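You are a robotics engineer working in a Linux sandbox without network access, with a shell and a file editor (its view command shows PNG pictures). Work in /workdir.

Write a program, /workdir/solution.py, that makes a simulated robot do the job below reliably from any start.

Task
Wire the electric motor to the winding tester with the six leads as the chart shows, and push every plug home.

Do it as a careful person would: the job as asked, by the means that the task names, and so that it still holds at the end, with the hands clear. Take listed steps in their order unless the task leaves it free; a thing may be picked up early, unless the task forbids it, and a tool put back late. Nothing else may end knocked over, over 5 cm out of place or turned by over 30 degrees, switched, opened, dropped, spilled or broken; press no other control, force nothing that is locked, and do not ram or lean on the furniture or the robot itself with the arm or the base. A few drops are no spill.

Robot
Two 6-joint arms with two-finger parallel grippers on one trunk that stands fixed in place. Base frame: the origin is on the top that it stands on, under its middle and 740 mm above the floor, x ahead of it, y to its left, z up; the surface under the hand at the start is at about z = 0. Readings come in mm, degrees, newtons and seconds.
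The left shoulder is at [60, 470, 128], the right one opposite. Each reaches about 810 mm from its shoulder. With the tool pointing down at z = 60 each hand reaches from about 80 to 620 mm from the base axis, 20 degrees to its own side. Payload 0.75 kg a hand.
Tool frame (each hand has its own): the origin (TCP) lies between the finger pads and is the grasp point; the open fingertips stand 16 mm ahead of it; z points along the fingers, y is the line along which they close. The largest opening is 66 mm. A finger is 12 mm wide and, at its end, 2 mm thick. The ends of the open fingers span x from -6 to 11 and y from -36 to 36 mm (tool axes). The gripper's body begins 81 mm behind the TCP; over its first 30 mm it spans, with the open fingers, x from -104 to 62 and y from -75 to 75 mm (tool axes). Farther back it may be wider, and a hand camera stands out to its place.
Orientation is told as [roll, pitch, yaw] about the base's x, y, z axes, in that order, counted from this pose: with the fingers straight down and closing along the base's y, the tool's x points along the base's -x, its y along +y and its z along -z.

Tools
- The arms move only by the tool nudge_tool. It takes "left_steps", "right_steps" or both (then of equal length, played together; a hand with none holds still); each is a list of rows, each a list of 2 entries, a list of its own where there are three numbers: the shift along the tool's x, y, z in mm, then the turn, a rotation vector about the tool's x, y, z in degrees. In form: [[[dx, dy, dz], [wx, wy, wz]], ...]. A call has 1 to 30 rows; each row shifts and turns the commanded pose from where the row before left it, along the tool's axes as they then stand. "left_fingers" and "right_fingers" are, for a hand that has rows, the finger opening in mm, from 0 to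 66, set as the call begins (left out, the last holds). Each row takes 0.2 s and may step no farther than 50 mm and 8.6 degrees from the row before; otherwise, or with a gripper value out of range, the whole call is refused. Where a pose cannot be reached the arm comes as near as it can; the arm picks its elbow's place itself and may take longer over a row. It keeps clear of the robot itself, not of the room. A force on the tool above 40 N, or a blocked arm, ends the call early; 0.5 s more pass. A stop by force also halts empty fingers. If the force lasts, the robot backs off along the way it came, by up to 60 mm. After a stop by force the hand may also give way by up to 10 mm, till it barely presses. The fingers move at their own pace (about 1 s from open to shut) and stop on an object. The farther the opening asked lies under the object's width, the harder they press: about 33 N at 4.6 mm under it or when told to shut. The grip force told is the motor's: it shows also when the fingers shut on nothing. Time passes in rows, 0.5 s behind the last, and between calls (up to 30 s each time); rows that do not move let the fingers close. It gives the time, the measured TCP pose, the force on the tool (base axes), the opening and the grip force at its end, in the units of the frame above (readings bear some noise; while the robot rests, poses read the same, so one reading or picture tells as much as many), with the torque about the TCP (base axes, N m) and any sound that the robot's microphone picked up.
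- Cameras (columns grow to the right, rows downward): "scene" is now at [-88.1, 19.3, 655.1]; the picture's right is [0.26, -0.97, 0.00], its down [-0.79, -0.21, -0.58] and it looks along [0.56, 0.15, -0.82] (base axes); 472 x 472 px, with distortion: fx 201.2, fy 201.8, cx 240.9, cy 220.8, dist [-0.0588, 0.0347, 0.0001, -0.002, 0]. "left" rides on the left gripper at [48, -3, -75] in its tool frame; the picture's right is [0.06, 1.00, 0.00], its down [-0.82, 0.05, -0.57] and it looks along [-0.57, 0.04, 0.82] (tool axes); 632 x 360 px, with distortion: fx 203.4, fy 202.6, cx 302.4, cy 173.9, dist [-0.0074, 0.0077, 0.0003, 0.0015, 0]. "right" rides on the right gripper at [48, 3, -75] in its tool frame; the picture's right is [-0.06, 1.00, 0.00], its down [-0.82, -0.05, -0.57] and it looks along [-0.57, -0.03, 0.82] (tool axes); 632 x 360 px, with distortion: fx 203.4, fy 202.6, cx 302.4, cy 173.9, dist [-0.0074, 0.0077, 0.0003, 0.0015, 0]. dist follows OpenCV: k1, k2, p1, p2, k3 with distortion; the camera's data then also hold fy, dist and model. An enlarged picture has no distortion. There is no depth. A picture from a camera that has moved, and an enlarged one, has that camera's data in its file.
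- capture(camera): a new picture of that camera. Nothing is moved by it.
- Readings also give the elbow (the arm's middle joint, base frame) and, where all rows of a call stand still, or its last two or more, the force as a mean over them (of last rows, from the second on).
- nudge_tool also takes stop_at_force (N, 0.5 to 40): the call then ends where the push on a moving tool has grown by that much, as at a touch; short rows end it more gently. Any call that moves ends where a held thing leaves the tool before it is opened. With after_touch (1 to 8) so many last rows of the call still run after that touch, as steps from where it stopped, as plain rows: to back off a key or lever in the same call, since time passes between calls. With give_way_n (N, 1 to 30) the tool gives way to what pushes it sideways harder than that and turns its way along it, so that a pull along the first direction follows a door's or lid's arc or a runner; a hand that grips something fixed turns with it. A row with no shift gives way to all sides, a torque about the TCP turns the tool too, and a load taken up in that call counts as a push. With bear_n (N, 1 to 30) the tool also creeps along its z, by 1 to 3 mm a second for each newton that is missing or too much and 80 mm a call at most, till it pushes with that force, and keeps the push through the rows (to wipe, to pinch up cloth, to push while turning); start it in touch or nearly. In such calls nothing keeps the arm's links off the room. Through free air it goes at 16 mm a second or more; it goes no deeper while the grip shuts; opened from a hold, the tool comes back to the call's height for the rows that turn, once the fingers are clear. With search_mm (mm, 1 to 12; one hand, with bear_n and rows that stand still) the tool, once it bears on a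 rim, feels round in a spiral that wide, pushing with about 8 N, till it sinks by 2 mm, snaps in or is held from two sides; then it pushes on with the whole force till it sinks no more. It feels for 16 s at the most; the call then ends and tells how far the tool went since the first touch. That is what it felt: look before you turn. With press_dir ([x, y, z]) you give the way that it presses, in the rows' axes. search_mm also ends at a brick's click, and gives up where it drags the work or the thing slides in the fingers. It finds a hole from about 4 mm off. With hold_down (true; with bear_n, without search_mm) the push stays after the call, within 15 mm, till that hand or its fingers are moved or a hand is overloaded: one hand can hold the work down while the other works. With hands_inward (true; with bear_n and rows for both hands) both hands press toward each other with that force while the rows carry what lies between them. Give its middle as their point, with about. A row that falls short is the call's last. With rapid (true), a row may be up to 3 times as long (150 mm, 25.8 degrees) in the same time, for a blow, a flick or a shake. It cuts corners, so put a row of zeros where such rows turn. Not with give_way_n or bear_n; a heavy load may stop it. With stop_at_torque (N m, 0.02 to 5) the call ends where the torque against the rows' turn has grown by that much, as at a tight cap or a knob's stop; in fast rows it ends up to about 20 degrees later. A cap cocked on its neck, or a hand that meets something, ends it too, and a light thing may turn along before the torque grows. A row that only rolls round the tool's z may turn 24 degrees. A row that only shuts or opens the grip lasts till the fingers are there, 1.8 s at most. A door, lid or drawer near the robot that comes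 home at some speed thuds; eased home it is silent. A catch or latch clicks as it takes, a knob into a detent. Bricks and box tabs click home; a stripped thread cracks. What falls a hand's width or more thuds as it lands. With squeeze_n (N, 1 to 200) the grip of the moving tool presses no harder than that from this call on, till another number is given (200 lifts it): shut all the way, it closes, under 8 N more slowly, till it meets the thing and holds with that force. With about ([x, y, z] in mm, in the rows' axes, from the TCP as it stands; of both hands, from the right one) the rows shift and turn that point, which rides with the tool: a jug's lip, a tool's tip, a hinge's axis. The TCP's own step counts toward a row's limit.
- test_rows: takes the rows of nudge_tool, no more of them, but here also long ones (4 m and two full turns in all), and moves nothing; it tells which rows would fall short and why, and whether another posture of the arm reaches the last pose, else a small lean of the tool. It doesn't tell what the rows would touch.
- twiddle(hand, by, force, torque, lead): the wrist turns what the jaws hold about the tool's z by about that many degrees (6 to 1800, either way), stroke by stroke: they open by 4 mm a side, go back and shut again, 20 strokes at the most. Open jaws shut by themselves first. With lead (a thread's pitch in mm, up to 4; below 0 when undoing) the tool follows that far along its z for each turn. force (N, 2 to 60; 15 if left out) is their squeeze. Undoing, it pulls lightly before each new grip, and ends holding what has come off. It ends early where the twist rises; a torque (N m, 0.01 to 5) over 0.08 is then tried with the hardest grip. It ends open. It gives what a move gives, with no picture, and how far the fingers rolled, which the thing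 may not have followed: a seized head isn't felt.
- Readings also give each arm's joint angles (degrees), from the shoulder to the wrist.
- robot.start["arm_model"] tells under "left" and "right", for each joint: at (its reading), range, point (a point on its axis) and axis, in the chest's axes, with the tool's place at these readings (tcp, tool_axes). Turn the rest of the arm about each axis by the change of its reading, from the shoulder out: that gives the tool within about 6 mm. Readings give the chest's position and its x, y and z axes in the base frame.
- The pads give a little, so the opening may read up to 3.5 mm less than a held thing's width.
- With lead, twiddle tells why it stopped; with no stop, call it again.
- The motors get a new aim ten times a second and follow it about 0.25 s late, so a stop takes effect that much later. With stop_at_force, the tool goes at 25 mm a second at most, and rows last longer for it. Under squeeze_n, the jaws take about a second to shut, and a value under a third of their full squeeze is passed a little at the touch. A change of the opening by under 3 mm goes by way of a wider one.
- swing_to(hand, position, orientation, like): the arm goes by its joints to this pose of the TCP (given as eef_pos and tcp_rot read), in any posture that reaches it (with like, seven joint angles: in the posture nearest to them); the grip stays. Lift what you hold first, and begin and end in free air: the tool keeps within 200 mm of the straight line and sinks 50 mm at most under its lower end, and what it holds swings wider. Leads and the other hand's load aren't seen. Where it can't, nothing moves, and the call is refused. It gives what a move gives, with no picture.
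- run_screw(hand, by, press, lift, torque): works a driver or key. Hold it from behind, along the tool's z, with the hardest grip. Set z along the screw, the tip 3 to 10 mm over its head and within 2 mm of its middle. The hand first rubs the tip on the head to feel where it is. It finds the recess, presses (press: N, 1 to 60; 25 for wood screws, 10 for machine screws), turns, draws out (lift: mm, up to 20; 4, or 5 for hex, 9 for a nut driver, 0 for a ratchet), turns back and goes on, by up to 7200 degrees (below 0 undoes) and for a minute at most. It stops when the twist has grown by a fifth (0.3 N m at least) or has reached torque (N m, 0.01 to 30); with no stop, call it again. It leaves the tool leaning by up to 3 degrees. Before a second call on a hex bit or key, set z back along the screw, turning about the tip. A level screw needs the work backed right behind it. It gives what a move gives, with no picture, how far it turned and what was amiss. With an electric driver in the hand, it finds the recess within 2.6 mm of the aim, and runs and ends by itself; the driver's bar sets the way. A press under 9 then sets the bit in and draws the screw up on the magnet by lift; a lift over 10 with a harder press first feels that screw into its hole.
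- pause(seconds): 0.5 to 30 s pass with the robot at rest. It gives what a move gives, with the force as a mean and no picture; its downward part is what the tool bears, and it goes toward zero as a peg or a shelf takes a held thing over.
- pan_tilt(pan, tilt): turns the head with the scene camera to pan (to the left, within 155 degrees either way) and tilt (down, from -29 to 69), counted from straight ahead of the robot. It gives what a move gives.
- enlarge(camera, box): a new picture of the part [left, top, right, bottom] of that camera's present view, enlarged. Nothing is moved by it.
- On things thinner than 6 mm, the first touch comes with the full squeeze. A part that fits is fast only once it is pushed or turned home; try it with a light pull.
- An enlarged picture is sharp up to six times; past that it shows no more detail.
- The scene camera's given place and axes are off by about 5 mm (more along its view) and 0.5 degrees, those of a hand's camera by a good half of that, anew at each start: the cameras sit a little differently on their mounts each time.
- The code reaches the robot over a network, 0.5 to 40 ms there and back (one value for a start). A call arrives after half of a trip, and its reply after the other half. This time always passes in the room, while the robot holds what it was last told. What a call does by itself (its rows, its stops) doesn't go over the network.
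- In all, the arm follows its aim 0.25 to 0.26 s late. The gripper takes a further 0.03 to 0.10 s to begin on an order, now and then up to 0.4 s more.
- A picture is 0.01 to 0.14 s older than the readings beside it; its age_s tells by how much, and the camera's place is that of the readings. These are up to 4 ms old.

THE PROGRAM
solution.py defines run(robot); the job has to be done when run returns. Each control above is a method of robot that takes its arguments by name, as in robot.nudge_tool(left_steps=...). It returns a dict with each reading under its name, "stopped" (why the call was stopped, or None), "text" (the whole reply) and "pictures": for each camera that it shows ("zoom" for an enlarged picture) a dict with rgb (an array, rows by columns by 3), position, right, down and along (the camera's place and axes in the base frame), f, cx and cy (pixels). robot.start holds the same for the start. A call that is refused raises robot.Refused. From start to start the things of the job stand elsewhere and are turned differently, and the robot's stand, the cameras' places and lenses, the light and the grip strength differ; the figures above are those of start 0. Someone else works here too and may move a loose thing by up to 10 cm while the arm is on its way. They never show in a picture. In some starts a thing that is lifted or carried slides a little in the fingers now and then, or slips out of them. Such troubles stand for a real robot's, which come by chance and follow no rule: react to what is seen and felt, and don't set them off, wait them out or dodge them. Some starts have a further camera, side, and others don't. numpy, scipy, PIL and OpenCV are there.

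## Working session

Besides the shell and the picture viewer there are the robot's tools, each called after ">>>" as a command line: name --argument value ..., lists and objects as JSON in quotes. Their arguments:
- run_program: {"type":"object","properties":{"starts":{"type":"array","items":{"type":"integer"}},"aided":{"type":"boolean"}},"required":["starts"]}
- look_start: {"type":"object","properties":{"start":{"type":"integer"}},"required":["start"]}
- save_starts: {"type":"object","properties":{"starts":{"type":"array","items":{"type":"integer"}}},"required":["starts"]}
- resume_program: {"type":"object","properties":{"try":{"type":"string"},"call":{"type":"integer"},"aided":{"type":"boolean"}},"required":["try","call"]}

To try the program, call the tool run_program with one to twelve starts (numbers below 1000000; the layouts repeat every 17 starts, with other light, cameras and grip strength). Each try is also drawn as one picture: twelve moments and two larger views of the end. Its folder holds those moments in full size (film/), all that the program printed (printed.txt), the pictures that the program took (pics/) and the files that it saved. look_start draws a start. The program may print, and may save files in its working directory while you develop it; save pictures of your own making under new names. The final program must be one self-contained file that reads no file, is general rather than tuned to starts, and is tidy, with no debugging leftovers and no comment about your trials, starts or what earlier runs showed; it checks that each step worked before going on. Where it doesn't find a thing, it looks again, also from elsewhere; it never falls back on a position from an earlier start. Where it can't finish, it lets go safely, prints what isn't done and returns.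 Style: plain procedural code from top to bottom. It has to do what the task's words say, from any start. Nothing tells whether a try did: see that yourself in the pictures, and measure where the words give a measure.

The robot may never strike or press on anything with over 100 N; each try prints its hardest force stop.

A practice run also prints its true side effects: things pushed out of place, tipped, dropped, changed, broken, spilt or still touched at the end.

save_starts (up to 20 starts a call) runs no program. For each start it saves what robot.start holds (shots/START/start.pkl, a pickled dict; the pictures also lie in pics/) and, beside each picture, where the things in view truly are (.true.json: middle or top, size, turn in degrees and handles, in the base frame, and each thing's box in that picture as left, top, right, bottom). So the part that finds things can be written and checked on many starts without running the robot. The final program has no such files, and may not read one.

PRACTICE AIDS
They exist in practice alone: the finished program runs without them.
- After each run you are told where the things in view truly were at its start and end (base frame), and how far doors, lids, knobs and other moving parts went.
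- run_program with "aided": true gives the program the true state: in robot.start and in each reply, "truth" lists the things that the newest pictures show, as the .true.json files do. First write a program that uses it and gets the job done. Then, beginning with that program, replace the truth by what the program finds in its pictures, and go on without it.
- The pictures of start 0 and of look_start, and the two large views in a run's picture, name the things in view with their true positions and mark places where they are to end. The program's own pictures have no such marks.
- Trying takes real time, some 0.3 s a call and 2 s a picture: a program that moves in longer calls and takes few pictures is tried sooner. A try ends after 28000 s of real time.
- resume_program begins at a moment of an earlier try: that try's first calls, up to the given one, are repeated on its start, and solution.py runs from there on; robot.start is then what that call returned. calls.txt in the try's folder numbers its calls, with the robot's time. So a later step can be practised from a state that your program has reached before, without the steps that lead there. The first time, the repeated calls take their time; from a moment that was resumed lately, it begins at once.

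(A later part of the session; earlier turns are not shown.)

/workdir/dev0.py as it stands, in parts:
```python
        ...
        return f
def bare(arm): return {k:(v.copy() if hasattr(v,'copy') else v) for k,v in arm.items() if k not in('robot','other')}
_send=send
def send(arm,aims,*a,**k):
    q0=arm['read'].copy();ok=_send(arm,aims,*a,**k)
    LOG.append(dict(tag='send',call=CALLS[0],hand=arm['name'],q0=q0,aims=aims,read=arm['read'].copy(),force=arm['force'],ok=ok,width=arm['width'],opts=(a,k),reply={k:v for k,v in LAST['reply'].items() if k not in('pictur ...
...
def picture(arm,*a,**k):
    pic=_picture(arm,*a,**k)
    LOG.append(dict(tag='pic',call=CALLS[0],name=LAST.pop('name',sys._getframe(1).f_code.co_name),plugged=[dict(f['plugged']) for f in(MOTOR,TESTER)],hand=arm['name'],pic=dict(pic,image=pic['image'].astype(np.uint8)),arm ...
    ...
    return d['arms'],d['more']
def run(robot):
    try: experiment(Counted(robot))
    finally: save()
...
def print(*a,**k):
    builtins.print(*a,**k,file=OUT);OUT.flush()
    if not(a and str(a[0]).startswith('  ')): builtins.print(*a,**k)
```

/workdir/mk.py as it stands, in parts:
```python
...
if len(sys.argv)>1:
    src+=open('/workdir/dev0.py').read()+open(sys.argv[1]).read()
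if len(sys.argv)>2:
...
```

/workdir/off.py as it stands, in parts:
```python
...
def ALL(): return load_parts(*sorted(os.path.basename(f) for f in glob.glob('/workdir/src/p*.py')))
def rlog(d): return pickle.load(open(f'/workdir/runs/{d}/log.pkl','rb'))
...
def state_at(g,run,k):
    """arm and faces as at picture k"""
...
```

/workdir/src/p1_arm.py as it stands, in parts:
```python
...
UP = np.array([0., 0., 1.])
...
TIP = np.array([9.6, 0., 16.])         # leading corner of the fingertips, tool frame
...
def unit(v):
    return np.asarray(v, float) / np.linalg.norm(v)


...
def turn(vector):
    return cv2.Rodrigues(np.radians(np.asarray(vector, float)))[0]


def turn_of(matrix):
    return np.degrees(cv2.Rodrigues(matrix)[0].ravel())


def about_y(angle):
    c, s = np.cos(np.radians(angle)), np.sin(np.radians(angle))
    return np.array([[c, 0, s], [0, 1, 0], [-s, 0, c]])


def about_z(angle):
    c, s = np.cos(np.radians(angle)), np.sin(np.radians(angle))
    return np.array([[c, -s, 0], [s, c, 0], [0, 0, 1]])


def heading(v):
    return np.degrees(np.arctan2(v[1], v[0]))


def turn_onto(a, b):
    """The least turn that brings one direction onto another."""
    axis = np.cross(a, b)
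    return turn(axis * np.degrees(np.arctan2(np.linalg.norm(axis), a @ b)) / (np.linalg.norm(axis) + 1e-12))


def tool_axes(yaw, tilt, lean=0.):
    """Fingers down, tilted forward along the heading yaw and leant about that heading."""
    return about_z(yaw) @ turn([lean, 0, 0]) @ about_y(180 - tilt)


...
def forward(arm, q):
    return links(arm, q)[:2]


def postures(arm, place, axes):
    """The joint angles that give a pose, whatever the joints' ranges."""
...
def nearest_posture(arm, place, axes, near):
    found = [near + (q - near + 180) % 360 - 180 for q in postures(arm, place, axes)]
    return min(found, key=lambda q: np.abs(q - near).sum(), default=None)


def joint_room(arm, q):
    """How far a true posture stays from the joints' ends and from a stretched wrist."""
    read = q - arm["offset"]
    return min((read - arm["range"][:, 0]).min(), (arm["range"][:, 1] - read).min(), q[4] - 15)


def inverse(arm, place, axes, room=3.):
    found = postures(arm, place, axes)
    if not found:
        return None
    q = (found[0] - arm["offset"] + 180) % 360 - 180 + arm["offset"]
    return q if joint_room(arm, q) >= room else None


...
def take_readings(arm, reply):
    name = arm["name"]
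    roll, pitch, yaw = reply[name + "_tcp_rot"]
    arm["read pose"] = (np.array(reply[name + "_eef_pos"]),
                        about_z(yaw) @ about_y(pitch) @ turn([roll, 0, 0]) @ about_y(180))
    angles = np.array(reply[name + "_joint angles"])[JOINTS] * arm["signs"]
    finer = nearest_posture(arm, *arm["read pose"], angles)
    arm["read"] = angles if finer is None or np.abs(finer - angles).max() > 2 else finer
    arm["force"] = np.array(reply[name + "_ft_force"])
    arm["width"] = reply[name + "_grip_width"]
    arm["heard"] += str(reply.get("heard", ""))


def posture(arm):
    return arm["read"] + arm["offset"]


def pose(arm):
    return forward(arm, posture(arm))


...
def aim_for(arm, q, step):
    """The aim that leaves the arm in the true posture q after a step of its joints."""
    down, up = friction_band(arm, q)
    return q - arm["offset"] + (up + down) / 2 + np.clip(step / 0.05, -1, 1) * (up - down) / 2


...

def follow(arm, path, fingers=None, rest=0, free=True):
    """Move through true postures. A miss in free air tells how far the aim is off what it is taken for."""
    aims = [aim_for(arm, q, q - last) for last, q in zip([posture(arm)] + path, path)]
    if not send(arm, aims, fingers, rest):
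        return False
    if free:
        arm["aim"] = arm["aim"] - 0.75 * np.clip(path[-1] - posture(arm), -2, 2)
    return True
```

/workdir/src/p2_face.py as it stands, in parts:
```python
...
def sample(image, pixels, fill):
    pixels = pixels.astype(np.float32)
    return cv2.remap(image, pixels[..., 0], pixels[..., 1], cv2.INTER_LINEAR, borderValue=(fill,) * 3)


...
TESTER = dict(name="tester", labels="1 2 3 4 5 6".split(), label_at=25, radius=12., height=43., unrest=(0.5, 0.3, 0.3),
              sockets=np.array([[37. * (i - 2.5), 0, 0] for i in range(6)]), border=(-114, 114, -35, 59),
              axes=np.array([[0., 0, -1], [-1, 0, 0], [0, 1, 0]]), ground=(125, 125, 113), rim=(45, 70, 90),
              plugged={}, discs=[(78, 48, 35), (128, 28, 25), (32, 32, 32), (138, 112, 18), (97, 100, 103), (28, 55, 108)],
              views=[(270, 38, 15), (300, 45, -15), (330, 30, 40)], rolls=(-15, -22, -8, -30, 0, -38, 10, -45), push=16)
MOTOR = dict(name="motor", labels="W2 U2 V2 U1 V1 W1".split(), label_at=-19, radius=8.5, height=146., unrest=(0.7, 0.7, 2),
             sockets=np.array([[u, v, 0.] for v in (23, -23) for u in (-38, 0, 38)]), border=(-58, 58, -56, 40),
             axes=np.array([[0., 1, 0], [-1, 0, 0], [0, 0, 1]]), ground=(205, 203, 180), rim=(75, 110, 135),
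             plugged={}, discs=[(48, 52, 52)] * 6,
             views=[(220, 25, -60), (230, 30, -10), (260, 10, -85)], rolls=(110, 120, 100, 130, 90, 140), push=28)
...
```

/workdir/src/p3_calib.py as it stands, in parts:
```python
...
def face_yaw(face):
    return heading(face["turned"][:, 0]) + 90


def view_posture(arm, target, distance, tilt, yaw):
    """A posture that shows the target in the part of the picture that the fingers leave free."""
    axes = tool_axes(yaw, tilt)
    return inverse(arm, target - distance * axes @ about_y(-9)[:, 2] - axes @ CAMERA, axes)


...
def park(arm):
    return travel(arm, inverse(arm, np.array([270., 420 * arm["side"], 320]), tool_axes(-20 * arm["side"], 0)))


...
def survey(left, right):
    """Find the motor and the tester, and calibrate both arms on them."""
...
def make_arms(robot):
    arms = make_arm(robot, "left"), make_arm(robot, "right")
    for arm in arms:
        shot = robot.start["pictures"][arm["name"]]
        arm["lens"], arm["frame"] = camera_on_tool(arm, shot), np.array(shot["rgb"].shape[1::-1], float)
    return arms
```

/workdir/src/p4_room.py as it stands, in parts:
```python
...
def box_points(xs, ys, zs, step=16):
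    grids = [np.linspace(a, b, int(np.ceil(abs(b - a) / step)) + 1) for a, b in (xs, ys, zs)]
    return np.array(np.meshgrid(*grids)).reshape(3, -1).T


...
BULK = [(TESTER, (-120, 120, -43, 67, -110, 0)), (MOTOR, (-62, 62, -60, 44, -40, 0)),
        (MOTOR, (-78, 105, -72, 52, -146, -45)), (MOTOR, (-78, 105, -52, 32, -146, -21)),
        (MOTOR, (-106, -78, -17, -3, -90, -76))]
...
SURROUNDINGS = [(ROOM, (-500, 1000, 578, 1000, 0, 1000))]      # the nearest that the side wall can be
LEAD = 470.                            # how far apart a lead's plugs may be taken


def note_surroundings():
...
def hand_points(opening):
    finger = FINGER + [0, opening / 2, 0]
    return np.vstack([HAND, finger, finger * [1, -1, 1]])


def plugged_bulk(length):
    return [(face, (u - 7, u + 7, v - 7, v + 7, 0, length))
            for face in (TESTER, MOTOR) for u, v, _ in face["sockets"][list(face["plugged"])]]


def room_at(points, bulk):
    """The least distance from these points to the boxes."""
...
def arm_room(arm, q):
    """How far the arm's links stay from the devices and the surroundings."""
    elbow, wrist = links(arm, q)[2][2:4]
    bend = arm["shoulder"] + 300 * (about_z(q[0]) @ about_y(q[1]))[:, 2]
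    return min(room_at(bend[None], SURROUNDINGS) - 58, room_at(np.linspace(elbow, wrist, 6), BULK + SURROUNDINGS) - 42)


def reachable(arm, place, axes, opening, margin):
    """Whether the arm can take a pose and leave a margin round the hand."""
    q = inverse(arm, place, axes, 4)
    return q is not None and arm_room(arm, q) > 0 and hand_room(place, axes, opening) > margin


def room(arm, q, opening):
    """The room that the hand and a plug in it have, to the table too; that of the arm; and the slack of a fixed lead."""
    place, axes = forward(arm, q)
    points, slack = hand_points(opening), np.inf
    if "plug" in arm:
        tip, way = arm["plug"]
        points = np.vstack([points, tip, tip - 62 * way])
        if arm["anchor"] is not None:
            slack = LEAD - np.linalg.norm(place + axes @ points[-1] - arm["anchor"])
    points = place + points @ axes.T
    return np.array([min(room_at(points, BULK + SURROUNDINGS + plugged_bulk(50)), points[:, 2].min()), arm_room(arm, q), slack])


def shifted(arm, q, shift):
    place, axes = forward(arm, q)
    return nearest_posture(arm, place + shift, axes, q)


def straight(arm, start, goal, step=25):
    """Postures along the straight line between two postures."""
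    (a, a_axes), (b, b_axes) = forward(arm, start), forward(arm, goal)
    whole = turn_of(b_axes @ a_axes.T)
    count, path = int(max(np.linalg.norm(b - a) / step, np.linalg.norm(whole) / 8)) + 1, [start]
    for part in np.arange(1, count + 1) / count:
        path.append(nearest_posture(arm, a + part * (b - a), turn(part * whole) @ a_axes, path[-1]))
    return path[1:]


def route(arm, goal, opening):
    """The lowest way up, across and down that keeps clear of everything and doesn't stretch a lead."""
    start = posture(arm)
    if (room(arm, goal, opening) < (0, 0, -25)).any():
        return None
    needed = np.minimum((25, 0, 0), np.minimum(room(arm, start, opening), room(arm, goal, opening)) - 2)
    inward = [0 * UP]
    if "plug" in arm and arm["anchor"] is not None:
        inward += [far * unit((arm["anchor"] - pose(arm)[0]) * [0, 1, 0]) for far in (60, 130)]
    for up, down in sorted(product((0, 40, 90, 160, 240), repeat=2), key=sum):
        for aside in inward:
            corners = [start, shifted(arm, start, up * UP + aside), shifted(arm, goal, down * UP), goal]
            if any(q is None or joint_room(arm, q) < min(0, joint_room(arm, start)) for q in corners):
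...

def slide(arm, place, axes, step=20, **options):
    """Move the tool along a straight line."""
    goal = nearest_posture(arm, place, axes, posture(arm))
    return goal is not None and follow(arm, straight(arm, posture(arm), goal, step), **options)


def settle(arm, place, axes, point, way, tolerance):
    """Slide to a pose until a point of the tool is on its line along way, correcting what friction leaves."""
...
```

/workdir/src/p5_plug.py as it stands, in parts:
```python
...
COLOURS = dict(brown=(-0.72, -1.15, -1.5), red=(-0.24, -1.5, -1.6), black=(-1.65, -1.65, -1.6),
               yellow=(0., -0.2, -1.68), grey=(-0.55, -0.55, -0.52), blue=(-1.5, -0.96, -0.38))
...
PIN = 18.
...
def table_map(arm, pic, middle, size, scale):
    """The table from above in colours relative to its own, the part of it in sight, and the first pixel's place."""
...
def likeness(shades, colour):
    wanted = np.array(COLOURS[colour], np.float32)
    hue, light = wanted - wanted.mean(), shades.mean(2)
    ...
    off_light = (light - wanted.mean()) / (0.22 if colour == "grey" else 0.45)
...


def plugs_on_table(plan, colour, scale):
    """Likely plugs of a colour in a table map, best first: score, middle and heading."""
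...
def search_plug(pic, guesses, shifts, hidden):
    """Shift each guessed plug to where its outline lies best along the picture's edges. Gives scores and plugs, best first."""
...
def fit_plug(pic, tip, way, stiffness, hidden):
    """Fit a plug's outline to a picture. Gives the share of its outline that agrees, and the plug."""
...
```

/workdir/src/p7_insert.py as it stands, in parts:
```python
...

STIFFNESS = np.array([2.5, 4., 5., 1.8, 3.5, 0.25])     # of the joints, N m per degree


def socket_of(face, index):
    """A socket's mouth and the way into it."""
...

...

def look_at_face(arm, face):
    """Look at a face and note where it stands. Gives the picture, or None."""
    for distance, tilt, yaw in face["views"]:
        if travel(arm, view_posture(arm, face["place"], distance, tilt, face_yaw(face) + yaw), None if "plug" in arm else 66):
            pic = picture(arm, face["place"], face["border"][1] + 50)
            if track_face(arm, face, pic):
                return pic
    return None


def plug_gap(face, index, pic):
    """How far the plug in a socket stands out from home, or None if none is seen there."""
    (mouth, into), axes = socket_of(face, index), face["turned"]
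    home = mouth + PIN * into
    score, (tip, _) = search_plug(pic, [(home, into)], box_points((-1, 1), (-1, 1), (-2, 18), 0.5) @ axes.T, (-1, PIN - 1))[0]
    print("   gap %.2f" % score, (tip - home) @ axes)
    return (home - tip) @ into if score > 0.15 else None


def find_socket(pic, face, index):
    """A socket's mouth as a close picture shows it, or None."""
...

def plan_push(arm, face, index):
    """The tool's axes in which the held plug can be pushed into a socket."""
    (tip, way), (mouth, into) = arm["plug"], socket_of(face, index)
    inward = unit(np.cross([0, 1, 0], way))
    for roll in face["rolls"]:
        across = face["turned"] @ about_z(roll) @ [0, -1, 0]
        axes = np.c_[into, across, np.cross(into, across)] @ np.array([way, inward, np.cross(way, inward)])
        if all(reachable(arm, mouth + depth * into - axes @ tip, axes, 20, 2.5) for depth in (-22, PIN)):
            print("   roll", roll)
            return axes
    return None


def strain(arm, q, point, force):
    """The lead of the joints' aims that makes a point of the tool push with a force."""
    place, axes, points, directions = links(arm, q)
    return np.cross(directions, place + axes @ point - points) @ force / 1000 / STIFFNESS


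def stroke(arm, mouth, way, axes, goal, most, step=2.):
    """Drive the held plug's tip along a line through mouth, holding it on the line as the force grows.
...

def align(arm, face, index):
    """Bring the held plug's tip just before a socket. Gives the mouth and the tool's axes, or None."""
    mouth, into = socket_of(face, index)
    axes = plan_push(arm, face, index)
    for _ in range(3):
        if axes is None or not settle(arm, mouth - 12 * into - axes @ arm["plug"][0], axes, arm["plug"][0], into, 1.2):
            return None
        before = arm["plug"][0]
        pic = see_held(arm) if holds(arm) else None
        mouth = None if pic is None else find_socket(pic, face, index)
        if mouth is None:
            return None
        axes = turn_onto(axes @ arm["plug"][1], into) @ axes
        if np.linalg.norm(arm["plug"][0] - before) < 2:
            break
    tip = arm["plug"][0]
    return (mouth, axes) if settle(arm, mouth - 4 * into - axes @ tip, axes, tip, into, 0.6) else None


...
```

View /workdir/v/a.png

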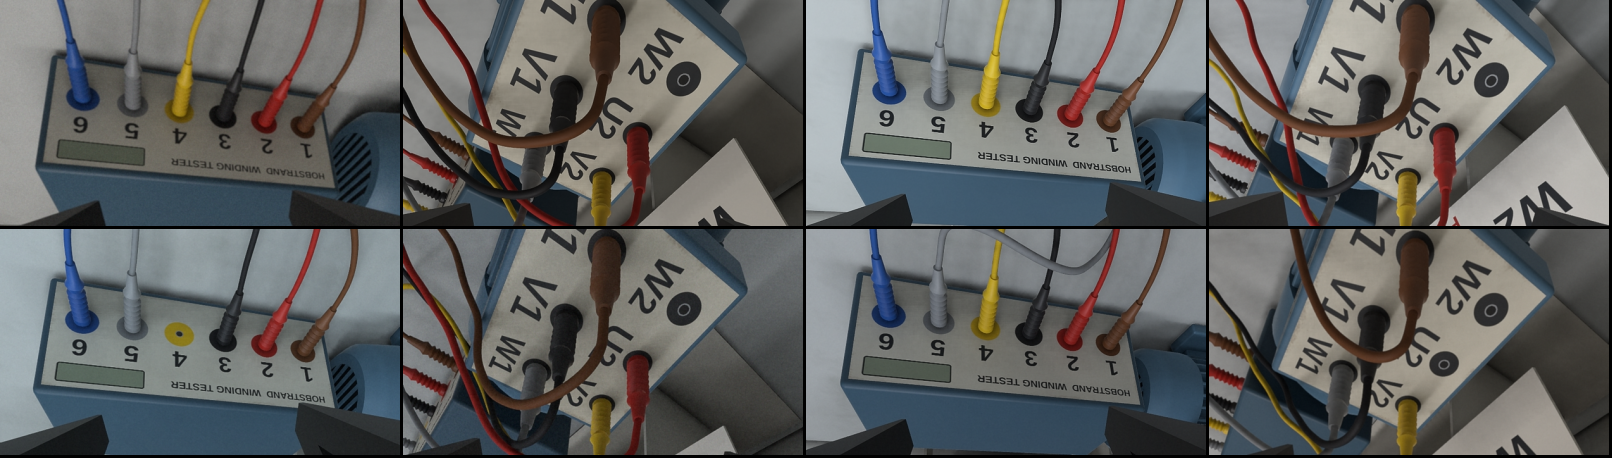

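```bash
cd /workdir && rm -rf src_v030 && cp -r src src_v030 && python - <<'E'
import re
s=open('src/p4_room.py').read()
a=s.index('def room(arm');b=s.index('def slide(')
s=s[:a]+'''def room(arm, q, opening):
    """The room round the hand and a plug in it, their height, the room round the arm and the slack of a fixed lead."""
    place, axes = forward(arm, q)
    points, slack = hand_points(opening), LEAD
    if "plug" in arm:
        tip, way = arm["plug"]
        points = np.vstack([points, tip, tip - 62 * way])
        if arm["anchor"] is not None:
            slack = LEAD - np.linalg.norm(place + axes @ points[-1] - arm["anchor"])
    points = place + points @ axes.T
    return np.array([room_at(points, BULK + SURROUNDINGS + plugged_bulk(50)), points[:, 2].min(), arm_room(arm, q), slack])


def straight(arm, start, goal, step=25):
    """Postures along the straight line between two postures."""
    (a, a_axes), (b, b_axes) = forward(arm, start), forward(arm, goal)
    whole = turn_of(b_axes @ a_axes.T)
    count, path = int(max(np.linalg.norm(b - a) / step, np.linalg.norm(whole) / 8)) + 1, [start]
    for part in np.arange(1, count + 1) / count:
        path.append(nearest_posture(arm, a + part * (b - a), turn(part * whole) @ a_axes, path[-1]))
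    return path[1:]


def narrowness(arm, path, opening, wanted, least):
    """What it costs that a path has less room than wanted. Less than the least isn't allowed."""
    rooms = np.min([room(arm, q, opening) for q in path], 0)
    return np.maximum(wanted - rooms, 0) @ [30, 8, 30, 30] if (rooms >= least).all() else np.inf


def ways_out(arm, q, opening, least):
    """Straight paths up and away from a posture, each with its cost."""
    place, axes = forward(arm, q)
    wanted, asides = np.minimum(AMPLE, room(arm, q, opening) - 2), [(0, 0, 0), (-70, 0, 0)]
    if "plug" in arm and arm["anchor"] is not None:
        asides += [(0, far * np.sign(arm["anchor"][1] - place[1]), 0) for far in (60, 130)]
    found = [(0, [q])]
    for up, aside in product((25, 50, 90, 150, 230), asides):
        end = nearest_posture(arm, place + up * UP + aside, axes, q)
        if end is not None and joint_room(arm, end) >= min(0, joint_room(arm, q)):
            path = straight(arm, q, end, 35)
            found.append((up + np.linalg.norm(aside) + narrowness(arm, path, opening, wanted, least), [q] + path))
    return found


def route(arm, goal, opening):
    """The way up, across and down that best keeps clear of things, passes over the leads and stretches none."""
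    ends = [room(arm, q, opening) for q in (posture(arm), goal)]
    if (ends[1] < (0, 0, 0, -25)).any():
        return None
    least, best = np.minimum((4, 5, 0, -10), np.min(ends, 0) - 2), (np.inf, None)
    pairs = product(*(ways_out(arm, q, opening, least) for q in (posture(arm), goal)))
    for cost, up, down in sorted(((a + b, up, down) for (a, up), (b, down) in pairs), key=score_of)[:150]:
        if cost >= best[0]:
            break
        across = np.linspace(up[-1], down[-1], int(np.abs(up[-1] - down[-1]).max() / 3.5) + 2)
        best = min(best, (cost + narrowness(arm, across, opening, AMPLE, least), up[1:] + down[::-1]), key=score_of)
    return best[1]


def travel(arm, goal, fingers=None):
    path = None if goal is None else route(arm, goal, fingers or arm["width"])
    return path is not None and follow(arm, path, fingers, rest=1)


'''+s[b:]
s=s.replace('''may be taken
''','''may be taken
AMPLE = np.array([25., 80, 0, 0])      # the room that a hand should have on its way
''')
open('src/p4_room.py','w').write(s)
s=open('src/p1_arm.py').read()
s=s.replace('def follow(arm, path, fingers=None, rest=0, free=True):','def follow(arm, path, fingers=None, rest=0, free=True, **options):').replace('if not send(arm, aims, fingers, rest):','if not send(arm, aims, fingers, rest, **options):')
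open('src/p1_arm.py','w').write(s)
E
cat > src/p6_pick.py <<'E'


# ---------------------------------------------------------------- finding and picking up plugs

SEARCH = dict(left=[(310, 270), (350, 420), (290, 110), (200, 300), (410, 270), (250, -30)],
              right=[(320, -150), (300, -300), (260, -50), (200, -240), (350, -390), (230, 70)])
ON_TABLE = np.diag([0.01, 0.01, 1, 0.1, 0.1, 0.01])
# To be plugged in, a plug is gripped at its body with the fingers tilted toward the pin.
# To be pulled or laid elsewhere, it is gripped at its neck with the fingers tilted toward the lead.
BODY, NECK = 33., 57.
TILT = 28


def plug_colour(arm, pic, plug):
    shades, _, corner = table_map(arm, pic, plug[0] - 31 * plug[1], (160, 160), 2.)
    points = plug[0] - corner - box_points((20, 48), (-3, 3), (0, 0), 1.5) @ about_z(heading(plug[1])).T
    body = np.median(sample(shades, points[None, :, :2] * 2, 0), axis=1, keepdims=True)
    return max(COLOURS, key=lambda colour: likeness(body, colour)[0, 0])


def plug_on_table(pic, middle, yaws, pitches, along, across):
    """Search round a place on the table for a plug and fit it. Gives how well it fits, and the plug."""
    ways = [about_z(yaw) @ about_y(pitch)[:, 0] for yaw in yaws for pitch in pitches]
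    shifts = box_points((-along, along), (-across, across), (0, 0), 1) @ about_z(yaws[0]).T
    sight = (pic["at"] - middle) / (pic["at"] - middle)[2]
    trials = search_plug(pic, [(middle + 31 * way + sight * 20 * abs(way[2]), way) for way in ways], shifts, (0, 0))
    share, plug = max((fit_plug(pic, *plug, ON_TABLE, (0, 0)) for _, plug in trials[:4]), key=score_of)
    print("   on table %.2f %.2f" % (trials[0][0], share), plug[0] - 31 * plug[1], round(heading(plug[1])), round(57 * plug[1][2]))
    return share, plug


def overlook(arm, x, y):
    """Go to where the hand's camera has a good view of a part of the table, and map it."""
    target = np.array([x, y, 6.])
    for distance, yaw in product((440, 380, 320), arm["side"] * np.array([80, 50, 0, -80])):
        if travel(arm, view_posture(arm, target, distance, -8, yaw), 66):
            arm["plan"] = table_map(arm, picture(arm, target, 290), target, (640, 480), 1.)
            return arm["plan"]
    return None


def confirm_plug(arm, colour, middle, yaw):
    """Take a closer picture of what may be a plug of a colour. Gives how well it fits one, and the plug."""
    pic = picture(arm, middle, 90)
    share, plug = max((plug_on_table(pic, middle, yaw + flip + np.array([0, -8, -4, 4, 8]), (0, 12, -12), 24, 5)
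                       for flip in (0, 180)), key=score_of)
    return share * (plug_colour(arm, pic, plug) == colour), plug


def find_plug(arm, colour):
    """Look over the table for a loose plug of a colour, on the arm's own side first."""
    best = (0.55, None)
    for x, y in SEARCH[arm["name"]]:
        plan = overlook(arm, x, y)
        for score, middle, yaw in plugs_on_table(plan, colour, 1.)[:3] if plan else []:
            print("   candidate %.2f" % score, middle, yaw)
            best = max(best, confirm_plug(arm, colour, middle, yaw), key=score_of)
            if best[0] > 0.68:
                return best[1]
    return best[1]


def grasp_pose(plug, grip, tilt, lean, twist):
    """The pose that has the plug between the fingers and their lowest corner on what it lies on, and the way in."""
    way, half, press = (plug[1], 7.5, 0) if grip == BODY else (-plug[1], 3.5, 1.5)
    tilt -= np.clip(-np.degrees(way[2]), -12, 15)
    axes = tool_axes(heading(way) + twist, tilt, lean)
    spot, inward = plug[0] - grip * plug[1], axes @ about_y(tilt)[:, 2]
    floor = np.clip(spot[2] - 7.8, -1.5, max(0, spot[2] - 10.5)) - press
    lowest = min((axes @ (TIP + [0, y, 0]))[2] for y in (-half, half))
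    return spot - inward * (spot[2] + lowest - floor) / inward[2], axes, inward


def plan_grasp(arm, plug, grip):
    """The most upright grasp that the arm can reach and the hand has room for: tilt, lean and twist."""
    if grip == BODY:
        grasps = product((TILT, 24, 34, 20), (0, 8, -8, 15, -15), (0, -10, 10))
    else:
        grasps = product((TILT, 18, 38, 8, -8), (0, *np.outer((10, 17, 24, 31, 38, 45), (1, -1)).ravel()), (0, -12, 12, -24, 24))
    for grasp in sorted(grasps, key=lambda g: abs(g[0] - TILT) * (2 if grip == BODY else 0.3) + abs(g[1]) + 1.3 * abs(g[2])):
        place, axes, inward = grasp_pose(plug, grip, *grasp)
        if all(reachable(arm, place - back * inward, axes, 18, 6) for back in (0, 45)):
            return grasp
    return None


def free_spots(arm, plug):
    """Places near a plug, toward the middle of the table, where it would lie clear of other things, best first."""
    shades, free, corner = arm["plan"]
    bare = free & (np.abs(cv2.GaussianBlur(shades, (0, 0), 1)).max(2) < 0.25)
    clear, way = cv2.distanceTransform(bare.astype(np.uint8), cv2.DIST_L2, 3), np.array([0., arm["side"], 0])
    spots = []
    for shift in box_points((-200, 200), (-130, -10), (0, 0), 8) * [1, arm["side"], 0]:
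        line = (plug[0] + shift) * [1, 1, 0] + 6 * UP - np.arange(0, 76, 5)[:, None] * way
        gap = sample(clear, (line - corner)[None, :, :2], 0).min()
        if room_at(line, BULK + plugged_bulk(50)) > 70:
            spots.append((min(gap, 20) - 0.04 * np.linalg.norm(shift), (line[0], way)))
    return [spot for _, spot in sorted(spots, key=score_of, reverse=True)[:30]] + [plug]


def see_held(arm, doubt=False):
    """Measure how the plug lies in the fingers. Gives the picture, or None if the plug isn't seen there."""
    place, axes = pose(arm)
    tip, way = place + axes @ arm["plug"][0], axes @ arm["plug"][1]
    pic = picture(arm, tip - 25 * way, 56)
    frame = np.c_[way, axes[:, 1], np.cross(way, axes[:, 1])]
    stiffness = np.kron(np.eye(2), frame) @ np.diag([1, 0.3, 3, 1, 0.5, 0.5]) @ np.kron(np.eye(2), frame).T
    share, plug = fit_plug(pic, tip, way, stiffness, (19, 44))
    print("   held %.2f" % share, axes.T @ (plug[0] - place), axes.T @ plug[1] * 57.3, arm["plug"][0])
    if share < (0.85 if doubt else 0.68):
        ways = [turn(pitch * axes[:, 1]) @ way for pitch in range(-24, 25, 4)]
        trials = search_plug(pic, [(tip + BODY * (other - way), other) for other in ways],
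                             box_points((-12, 12), (-2, 2), (-3, 3), 1) @ frame.T, (19, 44))
        share, plug = max([(share + 0.06, plug)] + [fit_plug(pic, *guess, stiffness, (19, 44)) for _, guess in trials[:4]], key=score_of)
        print("   held again %.2f" % share, axes.T @ (plug[0] - place), axes.T @ plug[1] * 57.3)
    if share < 0.55:
        return None
    arm["plug"] = axes.T @ (plug[0] - place), axes.T @ plug[1]
    return pic


def holds(arm, grip=BODY):
    return (9 if grip == BODY else 4) < arm["width"] < 12.5


def across_plug(way):
    """The direction, in the tool's axes, in which the fingers come onto a plug that points this way."""
    return unit(UP - way[2] * way)


def let_go(arm):
    """Open the fingers and draw them off the plug."""
    way = arm.pop("plug")[1]
    send(arm, [], 20, rest=3)
    place, axes = pose(arm)
    return slide(arm, place - 45 * axes @ across_plug(way), axes)


def take(arm, plug, colour, grip, anchor):
    """Shut the fingers on a plug that lies on the table and lift it. Its lead may be fixed at anchor."""
    grasp = plan_grasp(arm, plug, grip)
    print("   grasp", grip, grasp)
    if grasp is None:
        return False
    place, axes, inward = grasp_pose(plug, grip, *grasp)
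    if not travel(arm, inverse(arm, place - 45 * inward, axes), 16 if grip == BODY else 12.5):
        return False
    middle = (plug[0] - 31 * plug[1]) * [1, 1, 0] + 6 * UP
    pic = picture(arm, middle, 55)
    share, plug = plug_on_table(pic, middle, heading(plug[1]) + np.array([0, -4, 4]), (0, -6, 6, -12, 12, -18, 18), 8, 8)
    place, axes, inward = grasp_pose(plug, grip, *grasp)
    if share < 0.5 or not settle(arm, place - 14 * inward, axes, TIP, inward, 0.8):
        return False
    slide(arm, place, axes, 5, free=False, stop_at_force=25)
    send(arm, [], 0, rest=4)
    now, now_axes = pose(arm)
    way = about_y(grasp[0]) @ [-1 if grip == BODY else 1, 0, 0]
    arm["plug"], arm["anchor"] = (now_axes.T @ (plug[0] - grip * plug[1] - now) * [1, 0, 1] + grip * way, way), anchor
    print("   closed", arm["width"], now - place, arm["force"], plug_colour(arm, pic, plug))
    if holds(arm, grip) and slide(arm, place - 45 * inward - 10 * plug[1], axes, 15, rest=1) and holds(arm, grip):
        return True
    let_go(arm)
    return False


def put_down(arm, spots):
    """Lay the held plug on the table, at the first spot (a plug's tip and way) with room for the hand, and let go."""
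    held_tip, held_way = arm["plug"]
    facing = -np.sign(held_way[0])
    tilt = facing * np.degrees(np.arcsin(held_way[2]))
    for (tip, way), lean, twist in product(spots, (0, 15, -15), (0, -25, 25)):
        axes = tool_axes(heading(facing * way) + twist, tilt, lean)
        place = tip - 31 * way - axes @ (held_tip - 31 * held_way)
        place[2] = 1.5 + max(6 - (axes @ held_tip)[2], -(hand_points(12) @ axes.T)[:, 2].min())
        if arm["width"] < 2:
            break
        if reachable(arm, place, axes, 20, 4) and travel(arm, inverse(arm, place + 25 * UP, axes)):
            slide(arm, place, axes, 8, free=False, stop_at_force=15)
            break
    return let_go(arm)
E
python - <<'E'
s=open('/workdir/src/p7_insert.py').read()
s=s.replace('''per degree
''','''per degree
HOVER = 20                                              # a pin's distance from its socket while both are measured
''')
s=s.replace('''    print("   gap %.2f" % score, (tip - home) @ axes)
    return (home - tip) @ into if score > 0.15 else None''','''    print("   gap %.2f" % score, (tip - home) @ axes)
    return (home - tip) @ into if score > 0.16 else None''')
a=s.index('def plan_push');b=s.index('def strain')
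s=s[:a]+'''def plan_push(arm, face, index, held):
    """The tool's axes in which a plug that is held like this can be pushed into a socket."""
    (tip, way), (mouth, into) = held, socket_of(face, index)
    inward = unit(np.cross([0, 1, 0], way))
    for roll in face["rolls"]:
        across = face["turned"] @ about_z(roll) @ [0, -1, 0]
        axes = np.c_[into, across, np.cross(into, across)] @ np.array([way, inward, np.cross(way, inward)])
        if all(reachable(arm, mouth + depth * into - axes @ tip, axes, 20, 2.5) for depth in (-HOVER, PIN)):
            print("   roll", roll)
            return axes
    return None


'''+s[b:]
a=s.index('def align')
s=s[:a]+'''def align(arm, face, index, doubt):
    """Bring the held plug's tip just before a socket. Gives the mouth and the tool's axes, or None."""
    mouth, into = socket_of(face, index)
    axes = plan_push(arm, face, index, arm["plug"])
    for _ in range(3):
        if axes is None or not settle(arm, mouth - HOVER * into - axes @ arm["plug"][0], axes, arm["plug"][0], into, 2.):
            return None
        before = arm["plug"][0]
        pic = see_held(arm, doubt) if holds(arm) else None
        mouth = None if pic is None else find_socket(pic, face, index)
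        if mouth is None:
            return None
        axes, doubt = turn_onto(axes @ arm["plug"][1], into) @ axes, False
        if np.linalg.norm(arm["plug"][0] - before) < 2:
            break
    tip = arm["plug"][0]
    return (mouth, axes) if settle(arm, mouth - 5 * into - axes @ tip, axes, tip, into, 0.6) else None


def carry_to(arm, face, index):
    """Carry the held plug to a socket, looking on the way whether the tester still stands where it stood."""
    if face is TESTER and look_at_face(arm, face) is None or not holds(arm):
        return False
    axes, (mouth, into) = plan_push(arm, face, index, arm["plug"]), socket_of(face, index)
    return axes is not None and travel(arm, inverse(arm, mouth - HOVER * into - axes @ arm["plug"][0], axes)) and holds(arm)


def plug_in(arm, face, index):
    """Push the held plug into a socket. Tells whether it went in; if not, it is still held, clear of the socket."""
    into = -face["turned"][:, 2]
    for attempt in range(3):
        aligned = align(arm, face, index, attempt > 0)
        if aligned is None:
            return False
        mouth, axes = aligned
        depth = stroke(arm, mouth, into, axes, PIN + 4, lambda depth: 7 if depth < 4 else face["push"])
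        if "snap" in arm["heard"] or depth > PIN - 2 or depth > 8 and not holds(arm):
            send(arm, [aim_for(arm, posture(arm), 0)])
            return True
        stroke(arm, mouth, -into, axes, 6, lambda depth: 14, 3.)
    return False


def push_home(arm, face, index, gap):
    """Grip a plug that stands out of its socket and push it in."""
    way = about_y(TILT) @ [-1, 0, 0]
    held, (mouth, into) = (np.array([5., 0, 10.5]) + BODY * way, way), socket_of(face, index)
    colour = face["plugged"].pop(index)
    axes = plan_push(arm, face, index, held)
    face["plugged"][index] = colour
    if axes is None:
        return
    place, inward = mouth + (PIN - gap) * into - axes @ held[0], axes @ across_plug(way)
    if travel(arm, inverse(arm, place - 45 * inward, axes), 20) and settle(arm, place - 18 * inward, axes, TIP, inward, 1.):
        slide(arm, place, axes, 6, stop_at_force=15)
        send(arm, [], 0, rest=4)
        arm["plug"], arm["anchor"] = held, None
        stroke(arm, mouth, into, axes, PIN + 4, lambda depth: face["push"])
        send(arm, [aim_for(arm, posture(arm), 0)])
        let_go(arm)


def check_plugs(arm, face, indices):
    """See that these plugs are home, push in what stands out and forget what is gone. Gives those that aren't home."""
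    for attempt in range(4):
        pic = look_at_face(arm, face, attempt % 2)
        gaps = {index: plug_gap(face, index, pic) if pic else None for index in indices}
        indices = [index for index in indices if gaps[index] is None or gaps[index] > 3.5]
        if not indices:
            break
        for index in indices if attempt in (1, 2) else []:
            if gaps[index] is not None:
                push_home(arm, face, index, gaps[index])
    for index in indices if pic else []:
        if gaps[index] is None:
            del face["plugged"][index]
    return indices
'''
s=s.replace('''def look_at_face(arm, face):
    """Look at a face and note where it stands. Gives the picture, or None."""
    for distance, tilt, yaw in face["views"]:
''','''def look_at_face(arm, face, first=0):
    """Look at a face and note where it stands. Gives the picture, or None."""
    for distance, tilt, yaw in np.roll(face["views"], -first, 0):
''')
open('/workdir/src/p7_insert.py','w').write(s)
E
cat > src/p8_job.py <<'E'


# ---------------------------------------------------------------- a lead that the motor stands on

def loose_plugs(arm):
    """The colours of the plugs that lie on this arm's side, the farthest from the robot first."""
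    plans = [overlook(arm, x, y) for x, y in SEARCH[arm["name"]][:2]]
    seen = {colour: max((found for plan in plans if plan for found in plugs_on_table(plan, colour, 1.)),
                        key=score_of, default=(0, UP)) for colour in COLOURS}
    print("   seen", {c: (round(float(v[0]), 2), v[1][:2].round()) for c, v in seen.items()})
    return sorted(COLOURS, key=lambda colour: -seen[colour][1][0] * (seen[colour][0] > 0.3))


def motor_leans():
    print("   lean", np.degrees(np.arccos(MOTOR["turned"][2, 2])), MOTOR["place"], face_yaw(MOTOR))
    return MOTOR["turned"][2, 2] < np.cos(np.radians(0.85))


def neck_of(arm):
    place, axes = pose(arm)
    return place + axes @ (arm["plug"][0] - NECK * arm["plug"][1])


def pulling_pose(arm, spot, bearing):
    """The pose that holds a plug's neck over a spot while it pulls along a bearing."""
    axes = tool_axes(bearing - 180, TILT)
    return spot * [1, 1, 0] + 42 * UP - axes @ (arm["plug"][0] - NECK * arm["plug"][1]), axes


def draw_out(left, right):
    """With both ends of a lead in hand, peel it from under the motor's front foot, from left to right."""
    yaw, arms = face_yaw(MOTOR), (left, right)
    first, last = (MOTOR["place"] + MOTOR["turned"] @ [u, -65, -146] for u in (-45, 45))
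    bearings, pulls = (yaw + 208, yaw + 248), [about_z(yaw + bearing)[:, 0] for bearing in (226, 248)]
    spots = [None, last + (np.linalg.norm((neck_of(right) - last)[:2]) - 8) * pulls[1]]
    slide(right, *pulling_pose(right, spots[1], bearings[1]), free=False)
    leg = neck_of(left) - first
    for bearing in np.linspace(heading(leg) % 360 + 15, bearings[0], 6):
        spots[0] = first + (np.linalg.norm(leg[:2]) - 8 - 0.3 * (bearing - 90)) * about_z(bearing)[:, 0]
        slide(left, *pulling_pose(left, spots[0], bearing), free=False)
    while sum(np.linalg.norm(spot - last) for spot in spots) < 600 and all(holds(arm, NECK) for arm in arms):
        tensions = [-arm["force"] @ pull for arm, pull in zip(arms, pulls)]
        poses = [pulling_pose(arm, spot + 12 * pull, bearing) for arm, spot, pull, bearing in zip(arms, spots, pulls, bearings)]
        able = [i for i in np.argsort(np.add(tensions, (0, 3))) if reachable(arms[i], *poses[i], 6, 3)]
        print("   draw", round(sum(np.linalg.norm(spot - last) for spot in spots)), np.array(tensions), able, left["width"], right["width"])
        if not able or max(tensions) > 28 or not slide(arms[able[0]], *poses[able[0]], rest=2, free=False):
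            break
        spots[able[0]] = spots[able[0]] + 12 * pulls[able[0]]
        take_readings(arms[1 - able[0]], arms[able[0]]["reply"])


def free_lead(left, right, colour):
    """Take a lead by both ends, draw it from under the motor and lay it down clear of it."""
    spots = {}
    for arm in (right, left):
        for _ in range(3):
            plug = None if "plug" in arm else find_plug(arm, colour)
            if plug is not None and take(arm, plug, colour, NECK, None):
                spots[arm["name"]] = free_spots(arm, plug)
    if len(spots) == 2:
        draw_out(left, right)
        left["anchor"] = neck_of(right)
    for arm in (left, right):
        if "plug" in arm:
            put_down(arm, spots[arm["name"]])
    park(right)
    look_at_face(left, MOTOR)


def push_motor_to(arm, place, yaw):
    """Push the motor, by its front, back to where it stood."""
    axes, front = tool_axes(yaw, 40), np.array([10, -70, -88])
    start = MOTOR["place"] + MOTOR["turned"] @ (front - [0, 25, 0]) - 16 * axes[:, 2]
    if travel(arm, inverse(arm, start, axes), 44):
        slide(arm, place + about_z(yaw) @ MOTOR["axes"] @ front - 16 * axes[:, 2], axes, 6, free=False)
        slide(arm, start, axes)
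    look_at_face(arm, MOTOR)


def free_motor(left, right):
    """Where the motor leans, it stands on the hindmost lead: free that, and leave the motor in its place."""
    place, yaw = MOTOR["place"], face_yaw(MOTOR)
    for _ in range(3):
        if motor_leans():
            free_lead(left, right, loose_plugs(left)[0])
        if np.linalg.norm(MOTOR["place"] - place) > 25 or abs(face_yaw(MOTOR) - yaw) > 15:
            push_motor_to(left, place, yaw)


# ---------------------------------------------------------------- the job

# Each lead's sockets on the motor and on the tester, as the chart shows them.
CHART = dict(brown=("U1", "1"), red=("U2", "2"), black=("V1", "3"), yellow=("V2", "4"), grey=("W1", "5"), blue=("W2", "6"))
# The motor is wired from right to left, so that no plug is in the left hand's way.
MOTOR_ORDER = ("yellow", "grey", "red", "black", "blue", "brown")


def socket_index(face, colour):
    return face["labels"].index(CHART[colour][face is TESTER])


def anchor_of(colour):
    """Where a lead leaves its plug, if one of its ends is plugged in."""
    for face in (TESTER, MOTOR):
        if colour in face["plugged"].values():
            mouth, into = socket_of(face, socket_index(face, colour))
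            return mouth - 44 * into
    return None


def wire_end(arm, face, colour):
    """Put a loose plug of a lead into its socket on a face. A plug that is hard to get at is first laid elsewhere."""
    index, missed = socket_index(face, colour), 0
    for attempt in range(7):
        print("   ==", face["name"], colour, attempt)
        plug = find_plug(arm, colour)
        if plug is None:
            return False
        grip = NECK if missed == 2 or plan_grasp(arm, plug, BODY) is None else BODY
        missed = (missed + 1) % 3
        if not take(arm, plug, colour, grip, anchor_of(colour)):
            continue
        missed = 0
        if grip == BODY and see_held(arm) and carry_to(arm, face, index) and plug_in(arm, face, index):
            let_go(arm)
            face["plugged"][index] = colour
            check_plugs(arm, face, [index])
            if index in face["plugged"]:
                return True
        else:
            put_down(arm, free_spots(arm, plug))
            if grip == BODY:
                look_at_face(arm, face)
    return False


def run(robot):
    left, right = make_arms(robot)
    if not survey(left, right):
        print("Not done: the motor or the tester was not found, so no lead is plugged in.")
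        return
    free_motor(left, right)
    park(left)
    jobs = ((right, TESTER, loose_plugs(right)), (left, MOTOR, MOTOR_ORDER))
    for _ in range(3):
        for arm, face, order in jobs:
            for colour in 2 * list(order):
                if colour not in face["plugged"].values():
                    wire_end(arm, face, colour)
            park(arm)
        undone = []
        for arm, face, _ in jobs:
            loose = check_plugs(arm, face, list(face["plugged"]))
            undone += [f"{colour} at the {face['name']}" for colour in CHART
                       if colour not in face["plugged"].values() or socket_index(face, colour) in loose]
            park(arm)
        if len(TESTER["plugged"]) + len(MOTOR["plugged"]) == 12:
            break
    print("Not plugged home: " + ", ".join(undone) if undone else "All six leads are plugged home at both ends.")
E
python - <<'E'
s=open('/workdir/src/p1_arm.py').read()
s=s.replace('''    arm["heard"] += str(reply.get("heard", ""))''','''    arm["heard"] += str(reply.get("heard", ""))
    arm["reply"] = reply''')
open('/workdir/src/p1_arm.py','w').write(s)
s=open('/workdir/dev0.py').read()
s=s.replace("if k not in('robot','other')","if k not in('robot','other','reply','plan')").replace("def run(robot):\n","_run=run\ndef run(robot):\n")
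open('/workdir/dev0.py','w').write(s)
E
cat > t34.py <<'E'
from off import *
g=ALL();g['print']=lambda *a:None;globals().update({k:v for k,v in g.items() if k!='print'});np.set_printoptions(precision=0,suppress=True,linewidth=200)
for run in ('030_start3','030_start6','030_start1'):
    P=[e for e in rlog(run) if e['tag']=='pic'];seen=set()
    for k,e in enumerate(P):
        if e['name']=='see_held' and P[k-1]['name']=='take' and e['hand']=='left':
            arm,e=state_at(g,run,k)
            for idx in (2,5,1,4,0,3):
                if idx not in MOTOR['plugged']: break
            if idx in seen: continue
            seen.add(idx)
            axes=plan_push(arm,MOTOR,idx,arm['plug']);m,into=socket_of(MOTOR,idx)
            if axes is None: print('no push');continue
            goal=inverse(arm,m-20*into-axes@arm['plug'][0],axes);t=time.time();r=route(arm,goal,11);t=time.time()-t
            if r is None: print(run,idx,'NONE');continue
            r=[posture(arm)]+r
            print(run,idx,'%.1fs'%t,np.min([room(arm,q,11) for a,b in zip(r,r[1:]) for q in np.linspace(a,b,20)],0),*[forward(arm,q)[0] for q in r])
E
python t34.py
```

```text
030_start3 2 2.2s [ 11.  42.  68. 114.] [393. 253.  62.] [393. 253.  87.] [393. 253. 112.] [462. 117. 248.] [485. 117. 232.] [508. 117. 215.] [532. 117. 198.]
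030_start3 5 0.7s [20. 42. 50. 17.] [179. 256.  60.] [179. 256.  85.] [179. 256. 110.] [486. 115. 224.] [486. 115. 199.]
030_start3 1 1.3s [20. 43. 33. 88.] [193. 290.  61.] [193. 290.  86.] [193. 290. 111.] [462. 153. 225.] [485. 153. 217.] [508. 153. 208.] [532. 153. 200.]
030_start3 4 1.0s [ 20.  42.  67. 132.] [339. 257.  60.] [339. 257.  85.] [339. 257. 110.] [486. 153. 250.] [486. 153. 225.] [486. 153. 200.]
030_start3 0 1.9s [20. 40. 55. 23.] [313. 255.  59.] [313. 255.  89.] [313. 255. 119.] [313. 255. 149.] [461. 191. 225.] [484. 191. 216.] [508. 191. 208.] [531. 191. 200.]
030_start6 2 2.7s [  9.  41.  26. 119.] [332. 275.  61.] [332. 275.  91.] [332. 275. 121.] [332. 275. 151.] [401. 144. 223.] [424. 144. 215.] [447. 144. 207.] [471. 144. 198.]
030_start6 5 0.5s [ 20.  45.  53. 114.] [119. 172.  64.] [119. 172.  89.] [119. 172. 114.] [424. 144. 223.] [424. 144. 198.]
030_start6 1 1.3s [ 20.  44.  20. 103.] [142. 318.  63.] [142. 298.  80.] [142. 278.  96.] [142. 258. 113.] [401. 182. 223.] [424. 182. 215.] [448. 182. 206.] [471. 182. 198.]
030_start1 2 2.0s [ 9. 44. 62. 65.] [351. 320.  63.] [351. 320.  88.] [351. 320. 113.] [459. 139. 247.] [482. 139. 231.] [505. 139. 214.] [529. 139. 197.]
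030_start1 5 0.8s [20. 44. 53. 55.] [195. 232.  63.] [195. 232.  88.] [195. 232. 113.] [483. 138. 249.] [483. 138. 224.] [483. 138. 199.]
030_start1 1 1.4s [ 20.  45.  17. 102.] [252. 319.  64.] [252. 319.  89.] [252. 319. 114.] [459. 178. 247.] [482. 178. 231.] [505. 178. 214.] [529. 178. 197.]
030_start1 4 2.0s [ 20.  41.  61. 131.] [389. 235.  60.] [366. 235.  76.] [343. 235.  93.] [319. 235. 110.] [483. 176. 249.] [483. 176. 224.] [483. 176. 199.]
030_start1 0 2.2s [ 20.  41.  50. 161.] [272. 266.  59.] [272. 266.  84.] [272. 266. 109.] [459. 214. 248.] [483. 214. 231.] [506. 214. 214.] [529. 214. 198.]
```

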